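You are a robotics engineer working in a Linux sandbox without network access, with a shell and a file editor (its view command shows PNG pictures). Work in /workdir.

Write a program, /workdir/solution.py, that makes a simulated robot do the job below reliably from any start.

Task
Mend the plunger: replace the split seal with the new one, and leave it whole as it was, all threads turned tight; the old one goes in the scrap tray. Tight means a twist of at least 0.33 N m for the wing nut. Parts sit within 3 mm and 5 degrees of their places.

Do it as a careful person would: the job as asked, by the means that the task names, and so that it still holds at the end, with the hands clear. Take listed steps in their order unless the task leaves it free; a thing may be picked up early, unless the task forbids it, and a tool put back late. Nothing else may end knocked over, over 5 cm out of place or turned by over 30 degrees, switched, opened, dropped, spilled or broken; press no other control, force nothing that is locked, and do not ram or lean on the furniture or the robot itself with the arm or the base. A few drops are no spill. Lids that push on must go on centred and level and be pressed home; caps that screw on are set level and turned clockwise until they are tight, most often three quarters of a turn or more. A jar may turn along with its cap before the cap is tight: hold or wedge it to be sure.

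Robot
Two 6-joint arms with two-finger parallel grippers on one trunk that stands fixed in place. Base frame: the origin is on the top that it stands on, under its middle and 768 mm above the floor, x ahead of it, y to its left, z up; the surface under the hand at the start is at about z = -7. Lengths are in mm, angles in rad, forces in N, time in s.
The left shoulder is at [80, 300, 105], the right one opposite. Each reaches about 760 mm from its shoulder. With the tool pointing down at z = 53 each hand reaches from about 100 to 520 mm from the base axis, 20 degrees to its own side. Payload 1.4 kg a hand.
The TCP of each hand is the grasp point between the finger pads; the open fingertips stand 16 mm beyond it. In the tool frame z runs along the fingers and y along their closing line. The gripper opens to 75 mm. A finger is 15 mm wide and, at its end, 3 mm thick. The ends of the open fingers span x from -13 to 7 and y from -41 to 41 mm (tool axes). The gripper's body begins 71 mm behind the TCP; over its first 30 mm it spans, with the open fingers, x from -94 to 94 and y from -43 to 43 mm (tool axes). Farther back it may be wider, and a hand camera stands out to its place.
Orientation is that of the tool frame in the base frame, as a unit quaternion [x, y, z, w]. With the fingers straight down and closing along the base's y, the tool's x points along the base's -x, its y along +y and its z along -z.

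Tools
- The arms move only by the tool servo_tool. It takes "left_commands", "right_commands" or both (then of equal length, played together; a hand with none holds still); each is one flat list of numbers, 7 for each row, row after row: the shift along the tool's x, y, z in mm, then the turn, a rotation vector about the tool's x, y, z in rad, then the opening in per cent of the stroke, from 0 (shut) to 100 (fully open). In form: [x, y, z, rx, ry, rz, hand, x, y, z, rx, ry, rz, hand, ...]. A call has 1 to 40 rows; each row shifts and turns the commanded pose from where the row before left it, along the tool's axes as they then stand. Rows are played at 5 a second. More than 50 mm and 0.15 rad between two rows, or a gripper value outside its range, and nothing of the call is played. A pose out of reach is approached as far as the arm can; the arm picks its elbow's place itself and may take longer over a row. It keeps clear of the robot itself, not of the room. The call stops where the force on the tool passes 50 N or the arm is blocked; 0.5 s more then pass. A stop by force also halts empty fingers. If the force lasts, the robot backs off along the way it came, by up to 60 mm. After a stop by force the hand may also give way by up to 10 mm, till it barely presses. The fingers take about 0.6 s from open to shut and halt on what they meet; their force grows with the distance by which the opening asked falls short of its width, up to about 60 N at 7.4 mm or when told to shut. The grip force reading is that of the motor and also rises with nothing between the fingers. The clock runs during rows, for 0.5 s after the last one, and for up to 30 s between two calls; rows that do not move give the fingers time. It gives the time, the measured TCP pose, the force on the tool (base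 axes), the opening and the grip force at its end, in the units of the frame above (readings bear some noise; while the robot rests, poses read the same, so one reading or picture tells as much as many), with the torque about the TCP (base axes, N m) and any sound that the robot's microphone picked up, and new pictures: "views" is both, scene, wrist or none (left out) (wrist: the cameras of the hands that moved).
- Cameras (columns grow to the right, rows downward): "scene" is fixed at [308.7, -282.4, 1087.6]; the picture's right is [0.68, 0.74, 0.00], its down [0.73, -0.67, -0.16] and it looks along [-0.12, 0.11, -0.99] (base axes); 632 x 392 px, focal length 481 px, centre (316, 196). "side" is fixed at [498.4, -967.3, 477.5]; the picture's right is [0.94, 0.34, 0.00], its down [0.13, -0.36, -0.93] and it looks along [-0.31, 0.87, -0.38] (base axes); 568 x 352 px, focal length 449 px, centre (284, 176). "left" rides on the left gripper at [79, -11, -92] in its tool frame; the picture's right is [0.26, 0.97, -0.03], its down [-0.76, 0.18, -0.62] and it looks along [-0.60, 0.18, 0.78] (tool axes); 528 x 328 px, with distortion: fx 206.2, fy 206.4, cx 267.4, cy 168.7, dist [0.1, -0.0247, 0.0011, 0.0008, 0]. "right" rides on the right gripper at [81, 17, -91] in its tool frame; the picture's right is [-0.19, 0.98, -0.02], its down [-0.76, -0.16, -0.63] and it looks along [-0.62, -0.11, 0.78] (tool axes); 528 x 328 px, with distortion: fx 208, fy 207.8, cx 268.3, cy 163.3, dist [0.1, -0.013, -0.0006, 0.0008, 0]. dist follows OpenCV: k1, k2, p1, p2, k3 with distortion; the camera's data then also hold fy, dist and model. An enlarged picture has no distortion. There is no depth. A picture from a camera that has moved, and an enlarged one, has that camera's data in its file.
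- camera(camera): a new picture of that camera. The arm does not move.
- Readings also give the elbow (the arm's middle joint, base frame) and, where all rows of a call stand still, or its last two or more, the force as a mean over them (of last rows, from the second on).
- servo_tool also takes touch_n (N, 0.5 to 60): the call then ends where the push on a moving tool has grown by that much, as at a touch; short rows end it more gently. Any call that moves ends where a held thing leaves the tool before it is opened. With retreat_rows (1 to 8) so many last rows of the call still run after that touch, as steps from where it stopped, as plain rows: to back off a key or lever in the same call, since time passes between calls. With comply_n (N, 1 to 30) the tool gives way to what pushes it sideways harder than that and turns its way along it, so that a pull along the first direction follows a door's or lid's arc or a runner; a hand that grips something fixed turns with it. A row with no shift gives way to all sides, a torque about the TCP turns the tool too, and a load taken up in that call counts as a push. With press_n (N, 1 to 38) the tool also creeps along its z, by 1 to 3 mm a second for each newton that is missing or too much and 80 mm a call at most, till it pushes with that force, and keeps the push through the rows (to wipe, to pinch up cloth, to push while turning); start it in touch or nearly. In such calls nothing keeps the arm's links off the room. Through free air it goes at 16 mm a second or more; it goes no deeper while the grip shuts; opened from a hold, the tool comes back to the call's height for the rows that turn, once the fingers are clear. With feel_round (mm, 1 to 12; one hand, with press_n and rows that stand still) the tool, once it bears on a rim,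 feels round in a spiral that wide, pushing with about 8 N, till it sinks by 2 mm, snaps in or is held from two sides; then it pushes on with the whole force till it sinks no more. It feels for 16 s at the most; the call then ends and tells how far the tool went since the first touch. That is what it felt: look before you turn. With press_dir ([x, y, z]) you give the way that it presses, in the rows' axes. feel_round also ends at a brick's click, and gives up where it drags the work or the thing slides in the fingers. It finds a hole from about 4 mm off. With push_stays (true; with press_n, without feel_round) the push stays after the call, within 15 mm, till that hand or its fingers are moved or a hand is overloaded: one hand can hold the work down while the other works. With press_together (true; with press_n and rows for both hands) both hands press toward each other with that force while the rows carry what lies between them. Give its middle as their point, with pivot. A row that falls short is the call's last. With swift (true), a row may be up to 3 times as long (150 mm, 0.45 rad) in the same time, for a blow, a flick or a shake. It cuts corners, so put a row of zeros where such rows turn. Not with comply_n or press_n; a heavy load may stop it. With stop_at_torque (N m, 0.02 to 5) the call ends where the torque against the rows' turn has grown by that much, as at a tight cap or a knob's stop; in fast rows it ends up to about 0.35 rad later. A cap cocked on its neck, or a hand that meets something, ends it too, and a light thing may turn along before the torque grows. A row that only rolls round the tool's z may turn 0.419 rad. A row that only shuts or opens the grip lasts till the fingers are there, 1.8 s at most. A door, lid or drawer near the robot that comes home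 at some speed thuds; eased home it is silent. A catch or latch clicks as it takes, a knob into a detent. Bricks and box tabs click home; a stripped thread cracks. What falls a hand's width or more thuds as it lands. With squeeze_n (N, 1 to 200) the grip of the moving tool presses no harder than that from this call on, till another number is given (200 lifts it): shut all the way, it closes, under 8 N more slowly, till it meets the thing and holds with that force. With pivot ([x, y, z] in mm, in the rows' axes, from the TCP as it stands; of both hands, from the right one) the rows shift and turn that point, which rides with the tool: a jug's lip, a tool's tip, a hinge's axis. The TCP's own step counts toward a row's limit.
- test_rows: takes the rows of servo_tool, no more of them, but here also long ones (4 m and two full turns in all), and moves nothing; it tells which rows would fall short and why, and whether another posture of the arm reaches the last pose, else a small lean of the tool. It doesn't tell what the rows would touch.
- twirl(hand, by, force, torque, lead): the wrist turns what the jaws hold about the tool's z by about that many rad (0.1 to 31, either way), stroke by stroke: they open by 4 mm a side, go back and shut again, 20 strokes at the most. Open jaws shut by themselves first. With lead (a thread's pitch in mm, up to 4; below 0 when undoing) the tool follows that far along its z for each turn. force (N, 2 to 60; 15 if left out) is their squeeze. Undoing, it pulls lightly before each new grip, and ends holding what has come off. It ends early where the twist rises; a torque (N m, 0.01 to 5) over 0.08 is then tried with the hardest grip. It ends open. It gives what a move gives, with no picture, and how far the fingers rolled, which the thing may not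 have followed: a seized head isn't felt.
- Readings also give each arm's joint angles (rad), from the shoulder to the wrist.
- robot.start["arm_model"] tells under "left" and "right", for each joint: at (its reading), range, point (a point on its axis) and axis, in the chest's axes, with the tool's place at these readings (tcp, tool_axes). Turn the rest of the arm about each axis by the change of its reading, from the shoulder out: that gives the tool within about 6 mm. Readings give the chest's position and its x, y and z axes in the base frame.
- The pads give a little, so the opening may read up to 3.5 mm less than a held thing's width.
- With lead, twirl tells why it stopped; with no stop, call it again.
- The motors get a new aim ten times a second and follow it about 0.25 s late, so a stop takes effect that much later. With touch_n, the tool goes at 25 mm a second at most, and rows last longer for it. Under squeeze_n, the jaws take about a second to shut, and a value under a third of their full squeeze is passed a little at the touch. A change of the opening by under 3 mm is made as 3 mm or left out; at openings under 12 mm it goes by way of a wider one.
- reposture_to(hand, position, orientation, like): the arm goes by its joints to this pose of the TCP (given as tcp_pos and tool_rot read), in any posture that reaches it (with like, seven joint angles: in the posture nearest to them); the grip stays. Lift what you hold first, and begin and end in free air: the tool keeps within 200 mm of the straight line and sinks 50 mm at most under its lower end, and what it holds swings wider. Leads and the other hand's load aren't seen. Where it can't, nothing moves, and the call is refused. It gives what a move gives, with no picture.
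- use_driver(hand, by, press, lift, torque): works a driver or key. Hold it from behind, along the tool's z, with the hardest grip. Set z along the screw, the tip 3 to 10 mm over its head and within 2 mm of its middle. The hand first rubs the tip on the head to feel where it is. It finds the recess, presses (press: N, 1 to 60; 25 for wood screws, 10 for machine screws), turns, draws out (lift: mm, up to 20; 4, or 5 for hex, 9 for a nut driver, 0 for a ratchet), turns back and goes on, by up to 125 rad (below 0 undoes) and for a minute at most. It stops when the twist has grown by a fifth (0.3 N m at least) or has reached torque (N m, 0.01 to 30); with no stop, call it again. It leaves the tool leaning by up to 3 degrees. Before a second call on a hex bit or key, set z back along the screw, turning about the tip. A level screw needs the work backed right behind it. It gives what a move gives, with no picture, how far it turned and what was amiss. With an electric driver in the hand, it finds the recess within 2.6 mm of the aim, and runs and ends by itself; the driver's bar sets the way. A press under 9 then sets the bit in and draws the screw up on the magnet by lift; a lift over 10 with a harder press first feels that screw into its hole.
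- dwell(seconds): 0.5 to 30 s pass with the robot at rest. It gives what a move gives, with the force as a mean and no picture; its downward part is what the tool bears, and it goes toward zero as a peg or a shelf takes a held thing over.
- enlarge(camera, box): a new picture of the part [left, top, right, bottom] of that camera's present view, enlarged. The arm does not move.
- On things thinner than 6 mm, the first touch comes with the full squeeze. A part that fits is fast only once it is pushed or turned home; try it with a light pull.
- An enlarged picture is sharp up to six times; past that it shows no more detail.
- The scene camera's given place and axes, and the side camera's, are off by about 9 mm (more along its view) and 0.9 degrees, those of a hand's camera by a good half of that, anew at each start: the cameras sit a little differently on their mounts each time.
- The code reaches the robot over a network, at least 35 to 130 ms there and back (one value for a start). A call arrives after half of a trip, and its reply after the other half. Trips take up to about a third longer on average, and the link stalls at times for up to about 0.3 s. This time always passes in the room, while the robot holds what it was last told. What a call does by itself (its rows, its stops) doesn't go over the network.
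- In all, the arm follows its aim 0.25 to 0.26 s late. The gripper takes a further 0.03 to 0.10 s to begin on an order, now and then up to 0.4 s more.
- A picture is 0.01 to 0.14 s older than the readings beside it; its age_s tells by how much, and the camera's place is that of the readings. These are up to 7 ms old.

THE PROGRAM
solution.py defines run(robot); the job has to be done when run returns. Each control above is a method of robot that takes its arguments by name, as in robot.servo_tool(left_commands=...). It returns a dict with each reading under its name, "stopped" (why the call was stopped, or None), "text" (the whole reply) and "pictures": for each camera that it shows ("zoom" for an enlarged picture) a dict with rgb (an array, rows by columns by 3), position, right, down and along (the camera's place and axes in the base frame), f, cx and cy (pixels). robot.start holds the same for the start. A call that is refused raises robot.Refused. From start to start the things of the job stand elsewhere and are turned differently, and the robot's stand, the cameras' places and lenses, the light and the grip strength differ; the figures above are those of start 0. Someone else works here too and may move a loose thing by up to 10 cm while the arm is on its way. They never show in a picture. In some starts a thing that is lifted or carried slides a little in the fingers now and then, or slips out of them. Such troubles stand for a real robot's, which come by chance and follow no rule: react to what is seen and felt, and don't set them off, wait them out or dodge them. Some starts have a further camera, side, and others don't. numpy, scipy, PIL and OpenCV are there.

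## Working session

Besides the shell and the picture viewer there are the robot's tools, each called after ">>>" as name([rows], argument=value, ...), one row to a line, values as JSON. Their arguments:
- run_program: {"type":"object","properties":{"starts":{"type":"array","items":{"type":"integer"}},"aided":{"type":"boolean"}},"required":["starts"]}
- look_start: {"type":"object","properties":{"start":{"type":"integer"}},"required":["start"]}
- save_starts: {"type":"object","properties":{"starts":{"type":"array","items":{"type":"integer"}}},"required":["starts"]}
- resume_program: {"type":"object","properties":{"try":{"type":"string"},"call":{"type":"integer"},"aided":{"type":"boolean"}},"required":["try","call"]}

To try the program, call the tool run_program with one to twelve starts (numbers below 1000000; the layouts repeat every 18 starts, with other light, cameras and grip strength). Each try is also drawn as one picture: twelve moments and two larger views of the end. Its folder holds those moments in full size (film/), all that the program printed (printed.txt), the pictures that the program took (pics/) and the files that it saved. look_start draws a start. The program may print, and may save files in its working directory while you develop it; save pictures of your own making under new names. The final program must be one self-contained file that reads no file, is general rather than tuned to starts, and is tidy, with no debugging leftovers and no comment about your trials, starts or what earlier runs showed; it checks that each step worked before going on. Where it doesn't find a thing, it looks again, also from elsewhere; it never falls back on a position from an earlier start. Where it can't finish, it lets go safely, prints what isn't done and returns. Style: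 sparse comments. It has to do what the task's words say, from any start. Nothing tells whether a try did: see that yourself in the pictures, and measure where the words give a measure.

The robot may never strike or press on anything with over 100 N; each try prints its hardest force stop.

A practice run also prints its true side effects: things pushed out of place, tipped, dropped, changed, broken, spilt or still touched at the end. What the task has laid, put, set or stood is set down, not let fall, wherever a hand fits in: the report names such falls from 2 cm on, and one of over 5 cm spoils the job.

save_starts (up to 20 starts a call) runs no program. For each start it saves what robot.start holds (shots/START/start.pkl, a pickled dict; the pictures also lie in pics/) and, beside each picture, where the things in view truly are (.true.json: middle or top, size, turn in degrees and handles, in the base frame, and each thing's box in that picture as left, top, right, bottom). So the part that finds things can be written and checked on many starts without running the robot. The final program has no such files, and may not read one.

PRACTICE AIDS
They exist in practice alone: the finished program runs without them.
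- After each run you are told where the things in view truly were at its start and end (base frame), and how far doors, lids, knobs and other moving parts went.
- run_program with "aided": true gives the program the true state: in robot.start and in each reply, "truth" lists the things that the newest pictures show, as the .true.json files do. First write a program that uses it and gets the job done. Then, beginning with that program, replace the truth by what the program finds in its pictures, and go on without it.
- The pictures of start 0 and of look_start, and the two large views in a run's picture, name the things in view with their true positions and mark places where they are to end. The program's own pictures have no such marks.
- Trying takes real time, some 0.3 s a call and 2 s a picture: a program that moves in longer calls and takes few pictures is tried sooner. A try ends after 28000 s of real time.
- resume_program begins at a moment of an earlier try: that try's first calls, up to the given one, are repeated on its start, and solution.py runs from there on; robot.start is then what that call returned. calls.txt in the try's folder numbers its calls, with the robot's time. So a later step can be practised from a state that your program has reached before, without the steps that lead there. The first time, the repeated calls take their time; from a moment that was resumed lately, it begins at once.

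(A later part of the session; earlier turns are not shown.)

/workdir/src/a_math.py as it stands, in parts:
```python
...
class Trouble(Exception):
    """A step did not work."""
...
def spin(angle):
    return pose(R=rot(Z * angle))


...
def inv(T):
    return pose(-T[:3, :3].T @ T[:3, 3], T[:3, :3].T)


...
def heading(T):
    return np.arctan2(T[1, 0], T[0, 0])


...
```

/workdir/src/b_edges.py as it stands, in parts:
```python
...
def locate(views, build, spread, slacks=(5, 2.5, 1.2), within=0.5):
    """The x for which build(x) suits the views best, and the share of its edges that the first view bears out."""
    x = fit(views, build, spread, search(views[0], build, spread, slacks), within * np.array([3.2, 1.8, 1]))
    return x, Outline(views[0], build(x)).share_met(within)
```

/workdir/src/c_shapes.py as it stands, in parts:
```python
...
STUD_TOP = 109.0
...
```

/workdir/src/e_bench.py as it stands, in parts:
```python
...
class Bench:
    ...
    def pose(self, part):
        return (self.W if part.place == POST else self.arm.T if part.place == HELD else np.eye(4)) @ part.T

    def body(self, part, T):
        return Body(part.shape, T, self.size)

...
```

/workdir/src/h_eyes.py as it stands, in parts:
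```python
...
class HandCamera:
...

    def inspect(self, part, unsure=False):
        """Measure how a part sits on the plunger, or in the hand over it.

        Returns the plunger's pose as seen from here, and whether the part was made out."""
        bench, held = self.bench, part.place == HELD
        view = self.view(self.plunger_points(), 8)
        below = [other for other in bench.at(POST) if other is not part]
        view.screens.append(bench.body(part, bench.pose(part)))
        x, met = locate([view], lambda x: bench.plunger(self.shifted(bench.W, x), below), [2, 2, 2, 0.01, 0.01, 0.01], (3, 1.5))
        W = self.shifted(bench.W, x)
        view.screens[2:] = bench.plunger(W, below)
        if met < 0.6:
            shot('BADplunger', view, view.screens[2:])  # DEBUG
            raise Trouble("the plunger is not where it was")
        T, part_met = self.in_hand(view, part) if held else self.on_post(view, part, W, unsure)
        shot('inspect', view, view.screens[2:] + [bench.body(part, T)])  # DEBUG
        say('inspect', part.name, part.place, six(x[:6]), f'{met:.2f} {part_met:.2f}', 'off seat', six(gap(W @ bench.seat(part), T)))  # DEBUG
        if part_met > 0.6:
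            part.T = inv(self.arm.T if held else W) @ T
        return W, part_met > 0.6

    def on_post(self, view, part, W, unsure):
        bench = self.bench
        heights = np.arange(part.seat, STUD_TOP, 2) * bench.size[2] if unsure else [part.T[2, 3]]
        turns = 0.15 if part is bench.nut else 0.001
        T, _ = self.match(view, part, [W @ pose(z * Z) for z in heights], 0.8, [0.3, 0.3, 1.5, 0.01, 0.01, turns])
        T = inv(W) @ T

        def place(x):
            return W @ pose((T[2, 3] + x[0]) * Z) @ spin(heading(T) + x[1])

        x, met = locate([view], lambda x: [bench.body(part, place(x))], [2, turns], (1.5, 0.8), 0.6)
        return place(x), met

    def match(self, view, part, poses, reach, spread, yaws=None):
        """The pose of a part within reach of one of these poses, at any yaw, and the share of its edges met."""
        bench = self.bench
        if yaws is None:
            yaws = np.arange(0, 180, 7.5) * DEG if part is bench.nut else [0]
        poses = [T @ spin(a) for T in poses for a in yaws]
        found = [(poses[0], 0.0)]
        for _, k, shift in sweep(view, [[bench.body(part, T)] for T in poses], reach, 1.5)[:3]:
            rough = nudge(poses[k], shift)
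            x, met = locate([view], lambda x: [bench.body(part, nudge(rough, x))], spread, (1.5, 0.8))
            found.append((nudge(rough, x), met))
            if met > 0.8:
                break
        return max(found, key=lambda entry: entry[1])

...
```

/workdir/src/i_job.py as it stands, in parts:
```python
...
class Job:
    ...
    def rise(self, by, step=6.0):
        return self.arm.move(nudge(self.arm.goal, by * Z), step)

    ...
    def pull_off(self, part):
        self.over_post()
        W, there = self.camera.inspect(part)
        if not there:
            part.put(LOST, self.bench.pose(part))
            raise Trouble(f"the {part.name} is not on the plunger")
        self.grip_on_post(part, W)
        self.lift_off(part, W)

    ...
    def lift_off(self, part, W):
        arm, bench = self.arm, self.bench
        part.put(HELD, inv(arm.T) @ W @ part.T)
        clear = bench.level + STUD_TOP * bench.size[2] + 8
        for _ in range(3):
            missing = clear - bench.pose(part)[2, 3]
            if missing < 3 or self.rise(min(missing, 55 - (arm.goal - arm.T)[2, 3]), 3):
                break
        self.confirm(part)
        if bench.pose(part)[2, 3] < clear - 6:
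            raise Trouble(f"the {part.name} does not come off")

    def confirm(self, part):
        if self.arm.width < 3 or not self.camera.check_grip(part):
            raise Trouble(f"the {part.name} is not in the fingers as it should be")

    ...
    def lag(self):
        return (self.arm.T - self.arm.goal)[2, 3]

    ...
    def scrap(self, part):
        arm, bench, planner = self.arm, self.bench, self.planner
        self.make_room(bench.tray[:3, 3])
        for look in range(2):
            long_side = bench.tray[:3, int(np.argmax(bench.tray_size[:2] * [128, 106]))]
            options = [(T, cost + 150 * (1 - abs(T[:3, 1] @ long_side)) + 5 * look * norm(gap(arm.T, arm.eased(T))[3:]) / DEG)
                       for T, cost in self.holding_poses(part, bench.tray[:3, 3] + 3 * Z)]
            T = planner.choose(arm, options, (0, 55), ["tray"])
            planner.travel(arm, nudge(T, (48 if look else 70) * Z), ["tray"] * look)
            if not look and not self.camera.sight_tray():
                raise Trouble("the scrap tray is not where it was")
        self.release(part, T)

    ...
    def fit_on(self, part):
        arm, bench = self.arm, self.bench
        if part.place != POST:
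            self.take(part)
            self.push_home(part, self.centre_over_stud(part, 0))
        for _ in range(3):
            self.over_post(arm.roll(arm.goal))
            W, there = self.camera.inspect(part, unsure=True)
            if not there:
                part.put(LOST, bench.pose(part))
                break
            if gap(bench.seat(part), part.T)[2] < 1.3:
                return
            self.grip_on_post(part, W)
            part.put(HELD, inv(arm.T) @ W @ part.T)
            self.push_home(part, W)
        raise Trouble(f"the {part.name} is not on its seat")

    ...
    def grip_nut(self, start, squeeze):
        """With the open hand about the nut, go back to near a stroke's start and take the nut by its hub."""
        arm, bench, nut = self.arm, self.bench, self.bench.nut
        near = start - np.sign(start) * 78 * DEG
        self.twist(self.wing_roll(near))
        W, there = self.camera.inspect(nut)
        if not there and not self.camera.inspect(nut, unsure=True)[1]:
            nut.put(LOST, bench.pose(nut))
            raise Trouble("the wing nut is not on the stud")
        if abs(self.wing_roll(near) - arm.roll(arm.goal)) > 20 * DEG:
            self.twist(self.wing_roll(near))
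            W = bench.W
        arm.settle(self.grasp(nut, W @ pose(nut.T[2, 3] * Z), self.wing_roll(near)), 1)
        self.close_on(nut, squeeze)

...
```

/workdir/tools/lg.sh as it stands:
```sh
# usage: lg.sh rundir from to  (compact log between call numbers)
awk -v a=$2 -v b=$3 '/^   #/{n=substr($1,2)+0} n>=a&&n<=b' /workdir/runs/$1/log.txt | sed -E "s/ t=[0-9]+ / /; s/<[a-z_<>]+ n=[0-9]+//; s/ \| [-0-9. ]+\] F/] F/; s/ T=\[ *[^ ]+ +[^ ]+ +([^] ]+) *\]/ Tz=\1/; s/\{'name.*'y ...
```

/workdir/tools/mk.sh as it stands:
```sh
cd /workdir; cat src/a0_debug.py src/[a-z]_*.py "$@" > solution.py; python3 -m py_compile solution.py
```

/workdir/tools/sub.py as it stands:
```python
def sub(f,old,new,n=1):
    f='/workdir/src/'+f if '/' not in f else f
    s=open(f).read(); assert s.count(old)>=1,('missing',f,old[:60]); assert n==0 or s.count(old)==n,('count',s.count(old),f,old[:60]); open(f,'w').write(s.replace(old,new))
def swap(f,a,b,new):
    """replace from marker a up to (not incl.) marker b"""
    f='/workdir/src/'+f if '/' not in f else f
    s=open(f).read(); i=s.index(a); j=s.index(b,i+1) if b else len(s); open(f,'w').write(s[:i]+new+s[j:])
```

View /tmp/m.png

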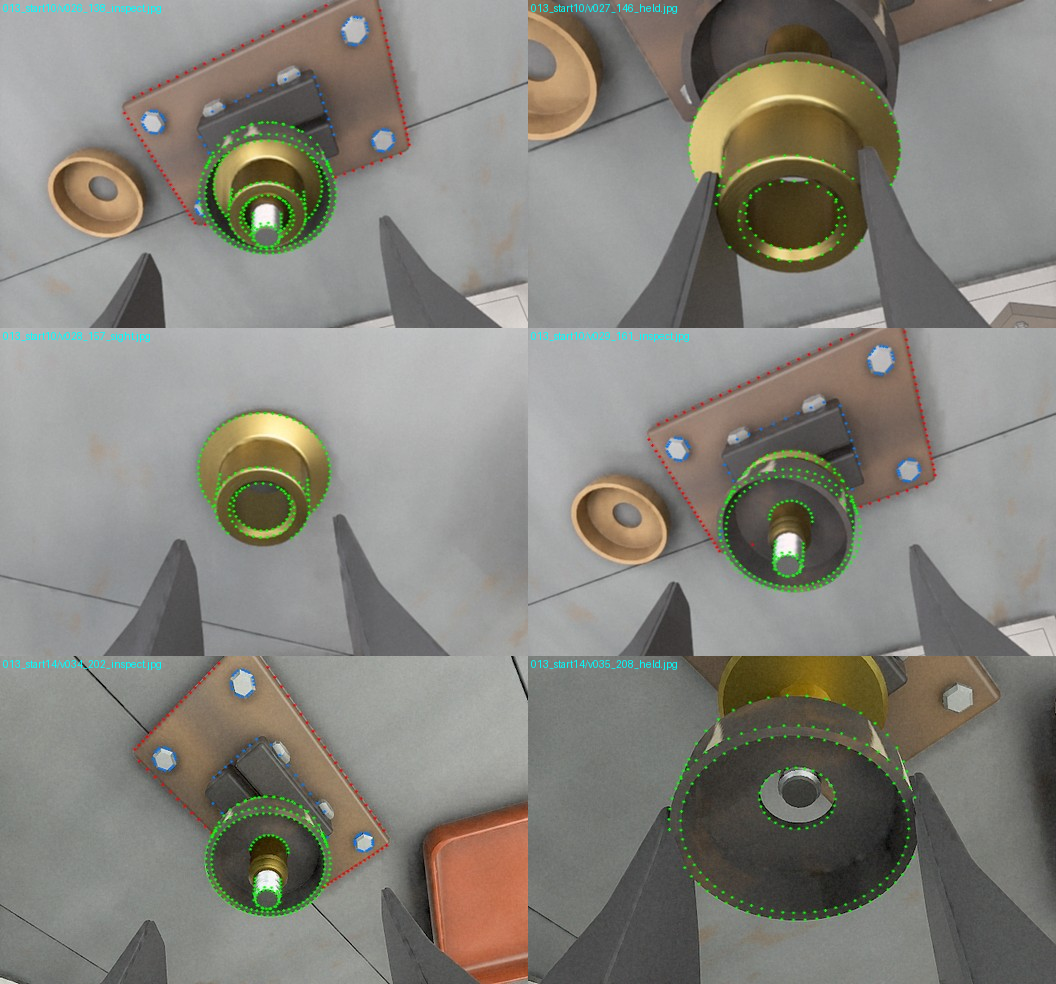

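```bash
cd /workdir && cat > /tmp/e.py <<'EOF'
import sys; sys.path.insert(0,'tools')
from sub import *
swap('h_eyes.py','''    def on_post(''','''    def match(''','''    def on_post(self, view, part, W):
        """A part's pose on the post, square on its axis unless a cocked one suits clearly better."""
        bench = self.bench
        poses = [W @ pose(z * bench.size * Z) for z in np.arange(part.seat, STUD_TOP, 2)]
        turns = 0.15 if part is bench.nut else 0.001
        cocked, cocked_met = self.match(view, part, poses, 0.8, [0.6, 0.6, 1.5, 0.04, 0.04, turns])
        local = inv(W) @ cocked

        def place(x):
            return W @ pose((local[2, 3] + x[0]) * Z) @ spin(heading(local) + x[1])

        x, met = locate([view], lambda x: [bench.body(part, place(x))], [2, turns], (1.5, 0.8), 0.6)
        return (place(x), met) if met > min(cocked_met - 0.1, 0.68) else (cocked, cocked_met)

''')
sub('h_eyes.py','self.on_post(view, part, W, unsure)','self.on_post(view, part, W)')
sub('h_eyes.py','def inspect(self, part, unsure=False)','def inspect(self, part)')
sub('i_job.py','if not there and not self.camera.inspect(nut, unsure=True)[1]:','if not there:')
sub('i_job.py',', unsure=True','',0)
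sub('i_job.py','int(np.argmax(bench.tray_size[:2] * [128, 106]))','np.argmax(bench.tray_size)')
swap('i_job.py','''        clear = bench.level + STUD_TOP''','''    def confirm''','''        clear = bench.level + STUD_TOP * bench.size[2] + 4
        for _ in range(3):
            self.rise(min(clear + 8 - bench.pose(part)[2, 3], 55 + self.lag()), 3)
            self.confirm(part)
            if bench.pose(part)[2, 3] > clear:
                return
        raise Trouble(f"the {part.name} does not come off")

''')
EOF
python3 /tmp/e.py && sh tools/mk.sh
```

```text
(no output)
```

>>> run_program(starts=[14,16,10], aided=true)

```text
start 14: the program ran to its end; ended at 362 s after 194 calls; force stops 0; side effects: none; picture: runs/014_start14/film.png
truly, at the start (base frame, mm): new seal middle [215.0, -244.0, 3.0], turned -107.0 degrees; brass follower middle [220.0, -67.0, 70.0], turned -96.0 degrees; wing nut middle [220.0, -67.0, 90.0], turned -96.0 degrees; split seal middle [220.0, -67.0, 63.0], turned -96.0 degrees; pump scrap top [158.0, 85.0, -1.0], turned -118.0 degrees; soap box middle [618.0, 258.0, 22.0], turned -52.0 degrees; leaflet middle [534.0, -60.0, 116.0], turned -80.0 degrees; pump barrel middle [464.0, -580.0, 118.0], turned -123.0 degrees; mosquito coil box middle [664.0, 386.0, 13.0], turned -78.0 degrees; scrap tray middle [158.0, 85.0, 6.0], turned -118.0 degrees
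truly, at the end (base frame, mm): new seal middle [215.0, -244.0, 3.0], turned -107.0 degrees; brass follower middle [192.0, -161.0, 6.0], turned -77.0 degrees; wing nut middle [335.0, -220.0, 4.0], turned 15.0 degrees; split seal middle [220.0, -66.0, 63.0], turned -96.0 degrees; pump scrap top [158.0, 85.0, -1.0], turned -118.0 degrees; soap box middle [618.0, 258.0, 22.0], turned -52.0 degrees; mosquito coil box middle [664.0, 386.0, 13.0], turned -78.0 degrees; scrap tray middle [158.0, 85.0, 6.0], turned -118.0 degrees; leaflet middle [534.0, -60.0, 116.0], turned -80.0 degrees
Not done: take the follower off. Reason: the arm was stopped on its way (stopped in row 9 (right hand): the held thing left the tool; the commanded pose is now the measured one).

start 16: the program ran to its end; ended at 322 s after 189 calls; force stops 0; side effects: none; picture: runs/014_start16/film.png
truly, at the start (base frame, mm): new seal middle [205.0, -226.0, 6.0], turned 170.0 degrees; brass follower middle [265.0, -31.0, 82.0], turned -87.0 degrees; wing nut middle [265.0, -31.0, 105.0], turned 68.0 degrees; split seal middle [265.0, -31.0, 74.0], turned -87.0 degrees; pump scrap top [306.0, 236.0, 2.0], turned -89.0 degrees; scrap tray middle [306.0, 236.0, 11.0], turned -89.0 degrees; soap box middle [714.0, 347.0, 28.0], turned -41.0 degrees; leaflet middle [591.0, 18.0, 132.0], turned -88.0 degrees; pump barrel middle [690.0, -442.0, 140.0], turned 175.0 degrees; mosquito coil box middle [719.0, 523.0, 62.0], turned -46.0 degrees
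truly, at the end (base frame, mm): new seal middle [151.0, -208.0, 6.0], turned 170.0 degrees; brass follower middle [138.0, -38.0, 10.0], turned -66.0 degrees; wing nut middle [333.0, -225.0, 7.0], turned 15.0 degrees; split seal middle [308.0, 246.0, 10.0], turned -180.0 degrees; pump scrap top [306.0, 236.0, 2.0], turned -89.0 degrees; scrap tray middle [306.0, 236.0, 11.0], turned -89.0 degrees; leaflet middle [591.0, 18.0, 132.0], turned -88.0 degrees
Not done: fit the new seal. Reason: the new seal is not where it was.

start 10: the program ran to its end; ended at 686 s after 390 calls; force stops 0; side effects: none; picture: runs/014_start10/film.png
truly, at the start (base frame, mm): new seal middle [366.0, -232.0, 4.0], turned 133.0 degrees; brass follower middle [294.0, -154.0, 78.0], turned -46.0 degrees; wing nut middle [294.0, -154.0, 102.0], turned 113.0 degrees; split seal middle [294.0, -154.0, 70.0], turned -46.0 degrees; pump scrap top [226.0, 89.0, 0.0], turned -3.0 degrees; soap box middle [407.0, 404.0, 48.0], turned -112.0 degrees; scrap tray middle [226.0, 89.0, 9.0], turned -3.0 degrees; leaflet middle [555.0, -41.0, 129.0], turned -48.0 degrees; mosquito coil box middle [238.0, 596.0, 16.0], turned -38.0 degrees
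truly, at the end (base frame, mm): new seal middle [293.0, -154.0, 70.0], turned 169.0 degrees; brass follower middle [294.0, -153.0, 78.0], turned -46.0 degrees; wing nut middle [294.0, -154.0, 100.0], turned 98.0 degrees; split seal middle [228.0, 90.0, 8.0], turned -11.0 degrees; pump scrap top [233.0, 87.0, 0.0], turned -4.0 degrees; soap box middle [407.0, 404.0, 48.0], turned -112.0 degrees; scrap tray middle [233.0, 87.0, 9.0], turned -4.0 degrees; mosquito coil box middle [238.0, 596.0, 16.0], turned -38.0 degrees; leaflet middle [558.0, -43.0, 129.0], turned -48.0 degrees
```

```bash
cd /workdir; sh tools/lg.sh 014_start10 160 290 170
```

```text
 #160 travel p=[ 288.9 -153.9 124.8] roll=0 err=[0.5 1.6 -0.6] F=[-0.2 -0.2 -1.1] Tz=-0.02 w=75.0 g=0.0 
inspect split seal on the post [-0.3 -0.1 -0.2 | 0.0 0.1 0.0] 0.91 0.92 off seat [0.4 0.5 3.0 | -5.7 -4.7 -0.0]
 #162 jaws p=[ 288.9 -153.9 124.7] roll=0 err=[0.2 0.7 -0.3] F=[-0.7 -0.6 -0.5] Tz=-0.02 w=68.0 g=0.0 
 #163 settle p=[ 288.4 -155.1 88.4] roll=0 err=[-0.1 -0.0 2.3] F=[ 0.6 -0.4 0.9] Tz=-0.02 w=68.0 g=0.0 
 #164 settle p=[ 288.2 -154.7 86.2] roll=0 err=[-0.3 0.4 0.2] F=[0. 0.7 0.6] Tz=0.01 w=68.0 g=0.0 
 #165 jaws p=[ 288.2 -154.7 85.7] roll=-0 err=[-0.3 0.4 -0.3] F=[-0.5 0.8 1.2] Tz=-0.01 w=51.2 g=39.8 {'squeeze_n': 40.0} 
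 #166 rise p=[ 288.4 -155.1 131.5] roll=0 err=[-0.0 0.1 -3.4] F=[ 0.4 0.4 -0.2] Tz=0. w=51.2 g=40.5 
held split seal [-0.5 -1.5 -18.1 | -6.8 7.1 101.1] 0.95
choose [224.99 84.96 19.74] 0 174 15
travel [224.88 84.71 89.74] 102 17
 #170 travel p=[225. 84.5 89.7] roll=0 err=[0.0 -0.2 -0.1] F=[-0.7 -1. 0.2] Tz=0.01 w=51.2 g=40.8 
tray [217.91 91.06 -1.34] 87.0 (114, 132) 0.66
choose [219.3 91.29 19.74] 0 181 15
travel [219.3 91.29 67.74] 18 3
 #174 travel p=[219.7 90.7 68.2] roll=-0 err=[0.4 -0.5 0.5] F=[-1.8 -3.3 -0.1] Tz=-0.03 w=51.2 g=40.4 
 #175 lower p=[219.2 91.9 26.3] roll=0 err=[-0.1 0.6 -0.4] F=[1.8 3.4 1.1] Tz=0.03 w=51.2 g=40.7 
 #176 settle p=[219.4 91.6 26.2] roll=0 err=[0.1 0.3 -0.5] F=[1.8 1.8 1. ] Tz=0. w=51.2 g=40.2 
 #177 lower p=[219.3 91.7 25.2] roll=0 err=[-0.0 0.4 8.6] F=[0.7 2.1 6.3] Tz=-0.01 w=51.2 g=40.4 
 #178 rise p=[219.2 91.2 25.8] roll=0 err=[-0.1 -0.2 2.2] F=[-2.6 -3.8 0.7] Tz=-0.02 w=51.2 g=40.4 
 #179 jaws p=[219.5 91.7 27.1] roll=-0 err=[0.2 0.3 3.5] F=[-1. -0.4 -0.1] Tz=-0.02 w=63.2 g=0.0 
 #180 rise p=[219.5 91. 56.1] roll=0 err=[0.1 -0.3 -1.7] F=[ 0. -1.2 -0.6] Tz=0. w=63.2 g=0.0 
sight split seal [221.52 89.15 6.83] [3.7 -1.9 -0.9 | 0.5 0.1 -0.0] 0.97
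STEP fit the new seal
choose [ 358.59 -234.45 18.02] -15 199 15
travel [ 358.59 -234.45 44.13] 185 20
 #184 travel p=[ 358.7 -232.6 44. ] roll=-15 err=[0.1 1.9 -0.0] F=[ 0.7 0.5 -0.7] Tz=-0.01 w=70.2 g=0.1 
sight new seal [ 359.43 -234.86 -2.73] [0.8 -0.4 -1.4 | -0.3 0.1 -0.0] 0.98
choose [ 359.43 -234.86 16.64] -15 226 15
 #187 pick_up p=[ 358.4 -234.1 34.3] roll=-15 err=[-1.1 0.8 -0.5] F=[-4.2 -0.1 -1. ] Tz=-0.02 w=70.2 g=0.0 
 #188 settle p=[ 360.1 -234.3 17.2] roll=-15 err=[0.7 0.5 0.6] F=[-0.7 1. 1.8] Tz=0.02 w=70.2 g=0.0 
 #189 settle p=[ 359.3 -234.5 16. ] roll=-15 err=[-0.2 0.5 -0.7] F=[ 0.1 -1. 0.2] Tz=-0.03 w=70.2 g=0.0 
 #190 jaws p=[ 358.7 -235.3 14.7] roll=-15 err=[-0.8 -0.4 -2.1] F=[-1.2 1.3 -0.2] Tz=-0.01 w=51.2 g=40.5 {'squeeze_n': 40.0} 
 #191 rise p=[ 357.3 -235.3 36.8] roll=-15 err=[-2.2 -0.3 -5.0] F=[-2.2 -0.7 -0.7] Tz=0.01 w=51.2 g=41.3 
held new seal [0.6 0.2 -17.4 | -0.2 -0.3 1.8] 0.95
choose [ 288.1 -155.98 120.79] 0 0 15
travel [ 288.1 -155.98 130.79] 109 12
 #195 travel p=[ 287.6 -156.4 128. ] roll=0 err=[-0.5 -0.4 -2.9] F=[ 0.3 0.7 -0.7] Tz=0.01 w=51.2 g=41.3 
inspect new seal in the hand [-0.4 0.0 -0.3 | 0.3 -0.1 0.1] 0.93 0.89 off seat [-0.2 -0.7 46.8 | -0.6 0.2 -99.7]
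 #197 settle p=[ 287.6 -156.2 122.8] roll=-0 err=[-0.1 -0.2 -0.8] F=[2.5 1.8 2.1] Tz=0. w=51.2 g=40.8 
 #198 settle p=[ 287.6 -156.7 122.8] roll=0 err=[-0.0 -0.6 -0.9] F=[ 0.4 0.3 -1. ] Tz=0.01 w=51.2 g=40.8 
 #199 settle p=[ 288. -155.9 122.8] roll=-0 err=[0.4 0.2 -0.8] F=[0.5 0. 0.5] Tz=-0.01 w=51.2 g=40.8 
 #200 settle p=[ 287.8 -156.5 123. ] roll=-0 err=[0.2 -0.5 -0.7] F=[ 1. -0.5 -0.6] Tz=-0.04 w=51.2 g=41.0 
 #201 settle p=[ 287.8 -156.3 122.9] roll=-0 err=[0.2 -0.3 -0.7] F=[-0.1 0.7 0.1] Tz=0.01 w=51.2 g=40.8 
 #202 settle p=[ 287.8 -154.4 124.8] roll=-0 err=[0.1 1.7 1.2] F=[3.7 2.4 1. ] Tz=-0.04 w=51.2 g=41.0 
 #203 settle p=[ 287.5 -155.7 123.9] roll=-0 err=[-0.2 0.4 0.4] F=[0.9 1.5 0.7] Tz=-0.01 w=51.2 g=40.9 
 #204 rise p=[ 286.8 -155.9 87.5] roll=-0 err=[-0.9 0.2 9.8] F=[0.7 1. 5.8] Tz=0.02 w=51.2 g=40.5 
 #205 rise p=[ 287. -156.4 81.5] roll=0 err=[-0.7 -0.2 9.8] F=[-0.6 -0.6 4.7] Tz=0.01 w=51.2 g=40.3 
 #206 rise p=[ 287.1 -156.6 80.6] roll=0 err=[-0.6 -0.4 14.9] F=[ 1.6 -0.2 11.7] Tz=-0.04 w=51.2 g=41.0 
 #207 rise p=[ 286.9 -156.2 80.4] roll=-0 err=[-0.8 0.0 20.7] F=[ 3.5 2.8 13.4] Tz=0.01 w=51.2 g=40.5 
pushed -0.73 20.55 [ 3.5 2.8 13.4]
 #208 rise p=[ 286.6 -156.7 81.5] roll=0 err=[-1.2 -0.5 3.2] F=[-2.4 -0.9 -1.4] Tz=-0.05 w=51.2 g=40.4 
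 #209 jaws p=[ 286.8 -156.6 81.5] roll=0 err=[-1.0 -0.4 3.2] F=[-1.6 0.2 0.1] Tz=-0.02 w=66.2 g=0.2 
 #210 rise p=[ 286.5 -156.5 124.8] roll=0 err=[-1.4 -0.3 -0.6] F=[ 0.1 -0.1 -1.2] Tz=0. w=66.2 g=0.0 
choose [ 288.37 -155.47 125.42] 0 0 15
travel [ 288.37 -155.47 125.42] 12 2
 #213 travel p=[ 287.5 -156.2 126.1] roll=0 err=[-0.9 -0.6 0.7] F=[-0.5 0.5 -0.8] Tz=0.02 w=75.0 g=0.2 
inspect new seal on the post [0.0 -0.1 -0.3 | 0.0 0.1 -0.1] 0.86 0.74 off seat [-0.0 0.0 -1.0 | 0.0 -0.0 0.0]
STEP put the follower back
choose [136.98 -61.2 29.46] 0 0 15
travel [136.98 -61.2 53.84] 90 15
 #217 travel p=[138. -63.3 54.1] roll=0 err=[0.9 -2.0 0.4] F=[-0.7 -1.6 -0.2] Tz=0. w=46.0 g=0.1 
sight follower [136.61 -60.7 -0.82] [-0.4 0.5 -0.3 | 0.0 0.2 -0.0] 0.92
choose [136.61 -60.7 29.12] 0 0 15
 #220 pick_up p=[137.3 -59.2 47.6] roll=-0 err=[0.7 1.5 2.2] F=[ 0.3 -0.7 0.7] Tz=-0.02 w=46.0 g=0.3 
 #221 settle p=[136.9 -59.2 31.5] roll=-0 err=[0.3 1.5 2.5] F=[0.6 0.1 1. ] Tz=0.02 w=46.0 g=0.0 
 #222 settle p=[136.3 -59.7 28.6] roll=0 err=[-0.4 0.9 -0.5] F=[0.1 0.6 0.9] Tz=-0.01 w=46.0 g=0.0 
 #223 settle p=[137. -61.5 27.9] roll=0 err=[0.4 -0.9 -1.2] F=[-1. -1.8 -0.2] Tz=0.02 w=46.0 g=0.1 
 #224 settle p=[136. -61.4 28.2] roll=0 err=[-0.7 -0.8 -1.0] F=[ 1.2 -0.3 0. ] Tz=-0.01 w=46.0 g=0.0 
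 #225 settle p=[137. -60.9 29. ] roll=0 err=[0.4 -0.2 -0.1] F=[-1.3 -3. -1.2] Tz=-0.02 w=46.0 g=0.1 
 #226 jaws p=[137.2 -59.5 30. ] roll=0 err=[0.6 1.2 0.9] F=[ 0.4 -0.4 -0.2] Tz=-0.01 w=26.8 g=40.1 {'squeeze_n': 40.0} 
 #227 rise p=[136.7 -60.6 52.2] roll=0 err=[-0.0 0.3 -1.9] F=[ 0.2 0.5 -1.5] Tz=-0.01 w=26.8 g=39.5 
held follower [-1.5 0.3 -30.5 | 1.1 -0.5 101.0] 0.93
choose [ 289.35 -154.65 133.93] 0 0 15
travel [ 289.35 -154.65 143.93] 254 19
 #231 travel p=[ 289.6 -154.2 145.1] roll=0 err=[0.2 0.5 1.2] F=[ 0.7 0.3 -0.4] Tz=-0.01 w=26.8 g=39.8 
inspect follower in the hand [-0.4 -0.4 -0.0 | 0.0 -0.2 -0.1] 0.92 0.92 off seat [0.6 1.0 47.1 | 0.0 -0.4 -0.1]
 #233 settle p=[ 288.9 -155. 136.7] roll=0 err=[-0.4 0.1 -0.1] F=[-1.6 -0.5 -1. ] Tz=0.02 w=26.8 g=39.9 
 #234 rise p=[ 289.6 -154.2 97.6] roll=0 err=[0.4 1.0 2.6] F=[1.2 0.4 1.3] Tz=-0.02 w=26.8 g=39.7 
 #235 rise p=[ 289.7 -154.1 97.3] roll=0 err=[0.4 1.0 8.3] F=[3. 2.4 7.6] Tz=0. w=26.8 g=39.9 
pushed -0.60 8.33 [3. 2.4 7.6]
 #236 rise p=[ 289.4 -154.1 97.6] roll=0 err=[0.1 1.0 2.3] F=[-0.1 0.9 1.2] Tz=-0.01 w=26.8 g=40.1 
 #237 jaws p=[ 289.8 -155.3 97. ] roll=1 err=[0.5 -0.2 1.7] F=[0.6 1.3 0.6] Tz=0. w=54.8 g=0.0 
 #238 rise p=[ 290.2 -156. 123.4] roll=1 err=[0.8 -0.8 -2.1] F=[2.3 2.4 1.2] Tz=-0.01 w=54.8 g=0.0 
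choose [ 288.37 -155.47 125.42] 0 1 15
travel [ 288.37 -155.47 125.42] 12 2
 #241 travel p=[ 288.4 -155.4 124.1] roll=-0 err=[-0.1 0.1 -1.4] F=[-1.5 -0.1 -0.7] Tz=0.03 w=74.8 g=0.1 
inspect follower on the post [-0.7 -0.5 0.1 | -0.0 -0.3 -0.2] 0.86 0.93 off seat [-0.0 0.0 0.9 | -0.0 0.0 0.0]
STEP screw the wing nut tight
choose [ 325.51 -356.82 14.42] 0 205 1
travel [ 325.51 -356.82 45. ] 102 17
 #245 travel p=[ 325.1 -356.4 45.3] roll=0 err=[-0.5 0.6 0.3] F=[-1.5 0.3 -0.1] Tz=0.03 w=37.5 g=0.1 
sight wing nut [ 325.37 -356.83 -3.37] [-0.1 -0.0 -0.1 | -0.2 -0.1 -0.3] 0.86
choose [ 325.37 -356.83 14.36] 0 208 1
 #248 pick_up p=[ 326. -357. 39.1] roll=0 err=[0.6 -0.1 2.2] F=[0.2 0.9 0.8] Tz=-0.03 w=37.5 g=0.1 
 #249 settle p=[ 326.4 -357. 17. ] roll=0 err=[1.0 -0.1 2.6] F=[ 0.5 -0.8 0. ] Tz=-0.02 w=37.5 g=0.1 
 #250 settle p=[ 324.3 -356.6 15. ] roll=0 err=[-1.0 0.3 0.6] F=[ 0.5 0.1 -0.6] Tz=0.01 w=37.5 g=0.1 
 #251 settle p=[ 325.2 -356.9 14. ] roll=0 err=[-0.2 0.0 -0.4] F=[-1.7 1.9 -0.2] Tz=-0.02 w=37.5 g=0.0 
 #252 jaws p=[ 325.5 -356.5 14. ] roll=0 err=[0.1 0.4 -0.4] F=[-0.2 -1.1 0.8] Tz=0. w=17.5 g=35.4 {'squeeze_n': 40.0} 
 #253 rise p=[ 325. -356.9 34.6] roll=0 err=[-0.5 0.1 -4.8] F=[-0.1 -0.1 -1. ] Tz=0.01 w=17.5 g=35.4 
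held wing nut [0.1 0.3 -16.9 | 0.1 -0.5 -0.3] 0.92
choose [ 288.48 -155.24 120.32] 105 0 15
travel [ 288.48 -155.24 130.32] 290 27
 #257 travel p=[ 292.3 -162.8 168.1] roll=102 err=[0.4 -0.6 -1.7] F=[-2. -2.4 -2.2] Tz=-0.03 w=17.5 g=35.4 
 #258 travel p=[ 289.2 -155.8 129.1] roll=105 err=[0.7 -0.5 -1.3] F=[-0.2 0.3 0.6] Tz=0. w=17.5 g=35.9 
inspect wing nut in the hand [0.6 -0.1 0.8 | -0.2 -0.5 -0.0] 0.82 0.87 off seat [0.2 -0.5 19.3 | -0.2 0.5 3.1]
 #260 settle p=[ 288.7 -155.3 122.9] roll=105 err=[-0.2 0.1 -1.3] F=[ 1.5 1.2 -0.1] Tz=-0.06 w=17.5 g=35.3 
 #261 settle p=[ 288.6 -156.1 123. ] roll=105 err=[-0.3 -0.7 -1.3] F=[0.1 0.4 0.1] Tz=-0.03 w=17.5 g=35.8 
 #262 settle p=[ 288.6 -155.4 124.1] roll=105 err=[-0.3 0.0 -0.2] F=[-1. -0.3 -2. ] Tz=-0.02 w=17.5 g=35.8 
 #263 rise p=[ 289.4 -155.1 117.9] roll=105 err=[0.4 0.4 4.6] F=[1.5 0.4 3.4] Tz=0.05 w=17.5 g=34.8 
nut entered 3.36 4.64
 #264 start_thread p=[ 288.6 -155.3 116.7] roll=-90 err=[-1.2 -0.1 2.7] F=[1.1 1. 2.7] Tz=0.03 w=17.5 g=34.6 {'stop_at_torque': 0.3} 
 #265 comes_off p=[ 288. -156. 117.1] roll=-90 err=[-1.9 -0.8 -7.6] F=[-2.8 -0.1 -8.4] Tz=0.06 w=17.5 g=35.0 
pull 8 0.42
 #266 comes_off p=[ 288.4 -155.4 116.6] roll=-90 err=[-1.5 -0.2 -0.1] F=[-0.9 -0.2 -1.8] Tz=0.05 w=17.5 g=34.9 
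 #267 rise p=[ 288.3 -155.3 116.6] roll=-90 err=[-1.6 -0.0 1.0] F=[-0.8 0.2 -0.1] Tz=0.02 w=17.5 g=34.9 
 #268 jaws p=[ 288.8 -155.6 116.6] roll=-90 err=[-1.1 -0.3 1.0] F=[0.2 0. 0.3] Tz=0.05 w=55.5 g=0.0 
 #269 twist p=[ 289.7 -155.4 117.6] roll=90 err=[1.3 0.1 1.0] F=[1. 1.2 0.5] Tz=-0.05 w=55.5 g=0.1 
inspect wing nut on the post [0.2 0.5 1.1 | -0.2 -0.3 -0.1] 0.80 0.71 off seat [-0.0 0.0 6.7 | -1.0 0.7 167.3]
 #271 settle p=[ 288.8 -155.7 117.8] roll=89 err=[0.4 -0.8 0.4] F=[ 0. -1.3 -0.3] Tz=-0.01 w=55.5 g=0.1 
 #272 jaws p=[ 288.7 -155.1 118.7] roll=89 err=[0.3 -0.2 1.3] F=[ 0. -0.3 0. ] Tz=0.01 w=17.2 g=51.1 {'squeeze_n': 60} 
 #273 twist p=[ 288.5 -155.2 117.5] roll=-89 err=[0.1 0.3 3.4] F=[-1.7 -0.7 2. ] Tz=0.07 w=17.2 g=51.6 {'stop_at_torque': 0.3} 
 #274 jaws p=[ 288.8 -155.5 117.2] roll=-89 err=[0.4 0.0 3.1] F=[0.2 0.4 0.6] Tz=0.03 w=55.2 g=0.1 
 #275 twist p=[ 289.8 -154.7 116.9] roll=91 err=[1.5 0.7 1.3] F=[2.4 1.9 2. ] Tz=-0.03 w=55.2 g=0.0 
inspect wing nut on the post [-0.1 0.7 1.0 | -0.3 -0.3 0.1] 0.80 0.70 off seat [-0.0 0.0 5.9 | -0.9 0.7 169.0]
 #277 settle p=[ 288.7 -154.6 116.8] roll=90 err=[0.5 0.1 0.3] F=[ 0.4 0.1 -1.1] Tz=0.05 w=55.2 g=0.1 
 #278 jaws p=[ 288.8 -154.8 117.1] roll=90 err=[0.6 -0.1 0.6] F=[ 1. -0.7 0.1] Tz=0.03 w=17.2 g=50.8 {'squeeze_n': 60} 
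 #279 twist p=[ 288.8 -155.8 115.6] roll=-89 err=[0.4 -0.3 2.2] F=[0.7 0.5 0.6] Tz=0.04 w=17.2 g=50.9 {'stop_at_torque': 0.3} 
 #280 jaws p=[ 288.8 -155.4 114.7] roll=-89 err=[0.4 0.1 1.4] F=[0.6 1. 0.9] Tz=0.01 w=55.2 g=0.2 
 #281 twist p=[ 289.6 -154.6 116.5] roll=91 err=[1.2 0.9 1.7] F=[ 0.4 -0.5 -0.8] Tz=-0.06 w=55.2 g=0.0 
inspect wing nut on the post [-0.2 0.6 1.0 | -0.3 -0.3 -0.0] 0.79 0.71 off seat [-0.0 0.0 5.2 | -0.8 0.9 168.0]
 #283 settle p=[ 288.1 -154.9 116.5] roll=89 err=[-0.0 -0.0 0.6] F=[-0.2 -1. 0. ] Tz=0.02 w=55.2 g=0.1 
 #284 jaws p=[ 288.6 -154.7 116.6] roll=89 err=[0.5 0.2 0.7] F=[0.7 0.1 0. ] Tz=0.04 w=17.2 g=51.1 {'squeeze_n': 60} 
 #285 twist p=[ 288.9 -156. 115.5] roll=-89 err=[0.5 -0.5 2.8] F=[ 1.1 -0.1 1.4] Tz=0.06 w=17.2 g=51.2 {'stop_at_torque': 0.3} 
 #286 jaws p=[ 288.4 -155.6 114.6] roll=-89 err=[0.0 -0.1 2.0] F=[0.2 0.4 0.7] Tz=0.04 w=55.2 g=0.0 
 #287 twist p=[ 288.8 -154.3 114.9] roll=91 err=[0.4 1.2 0.7] F=[-2.2 -2.4 -2.1] Tz=0.02 w=55.2 g=0.0 
inspect wing nut on the post [-0.2 0.5 1.0 | -0.3 -0.4 0.0] 0.80 0.70 off seat [-0.0 0.0 4.8 | -1.1 0.9 169.2]
 #289 settle p=[ 288.8 -154.6 116.2] roll=91 err=[0.6 0.3 0.8] F=[ 0.1 -0.2 0.2] Tz=-0.03 w=55.2 g=0.0 
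 #290 jaws p=[ 288.5 -154.4 116.2] roll=91 err=[0.3 0.5 0.8] F=[0.5 0.8 0.9] Tz=0. w=17.2 g=50.7 {'squeeze_n': 60} 
```

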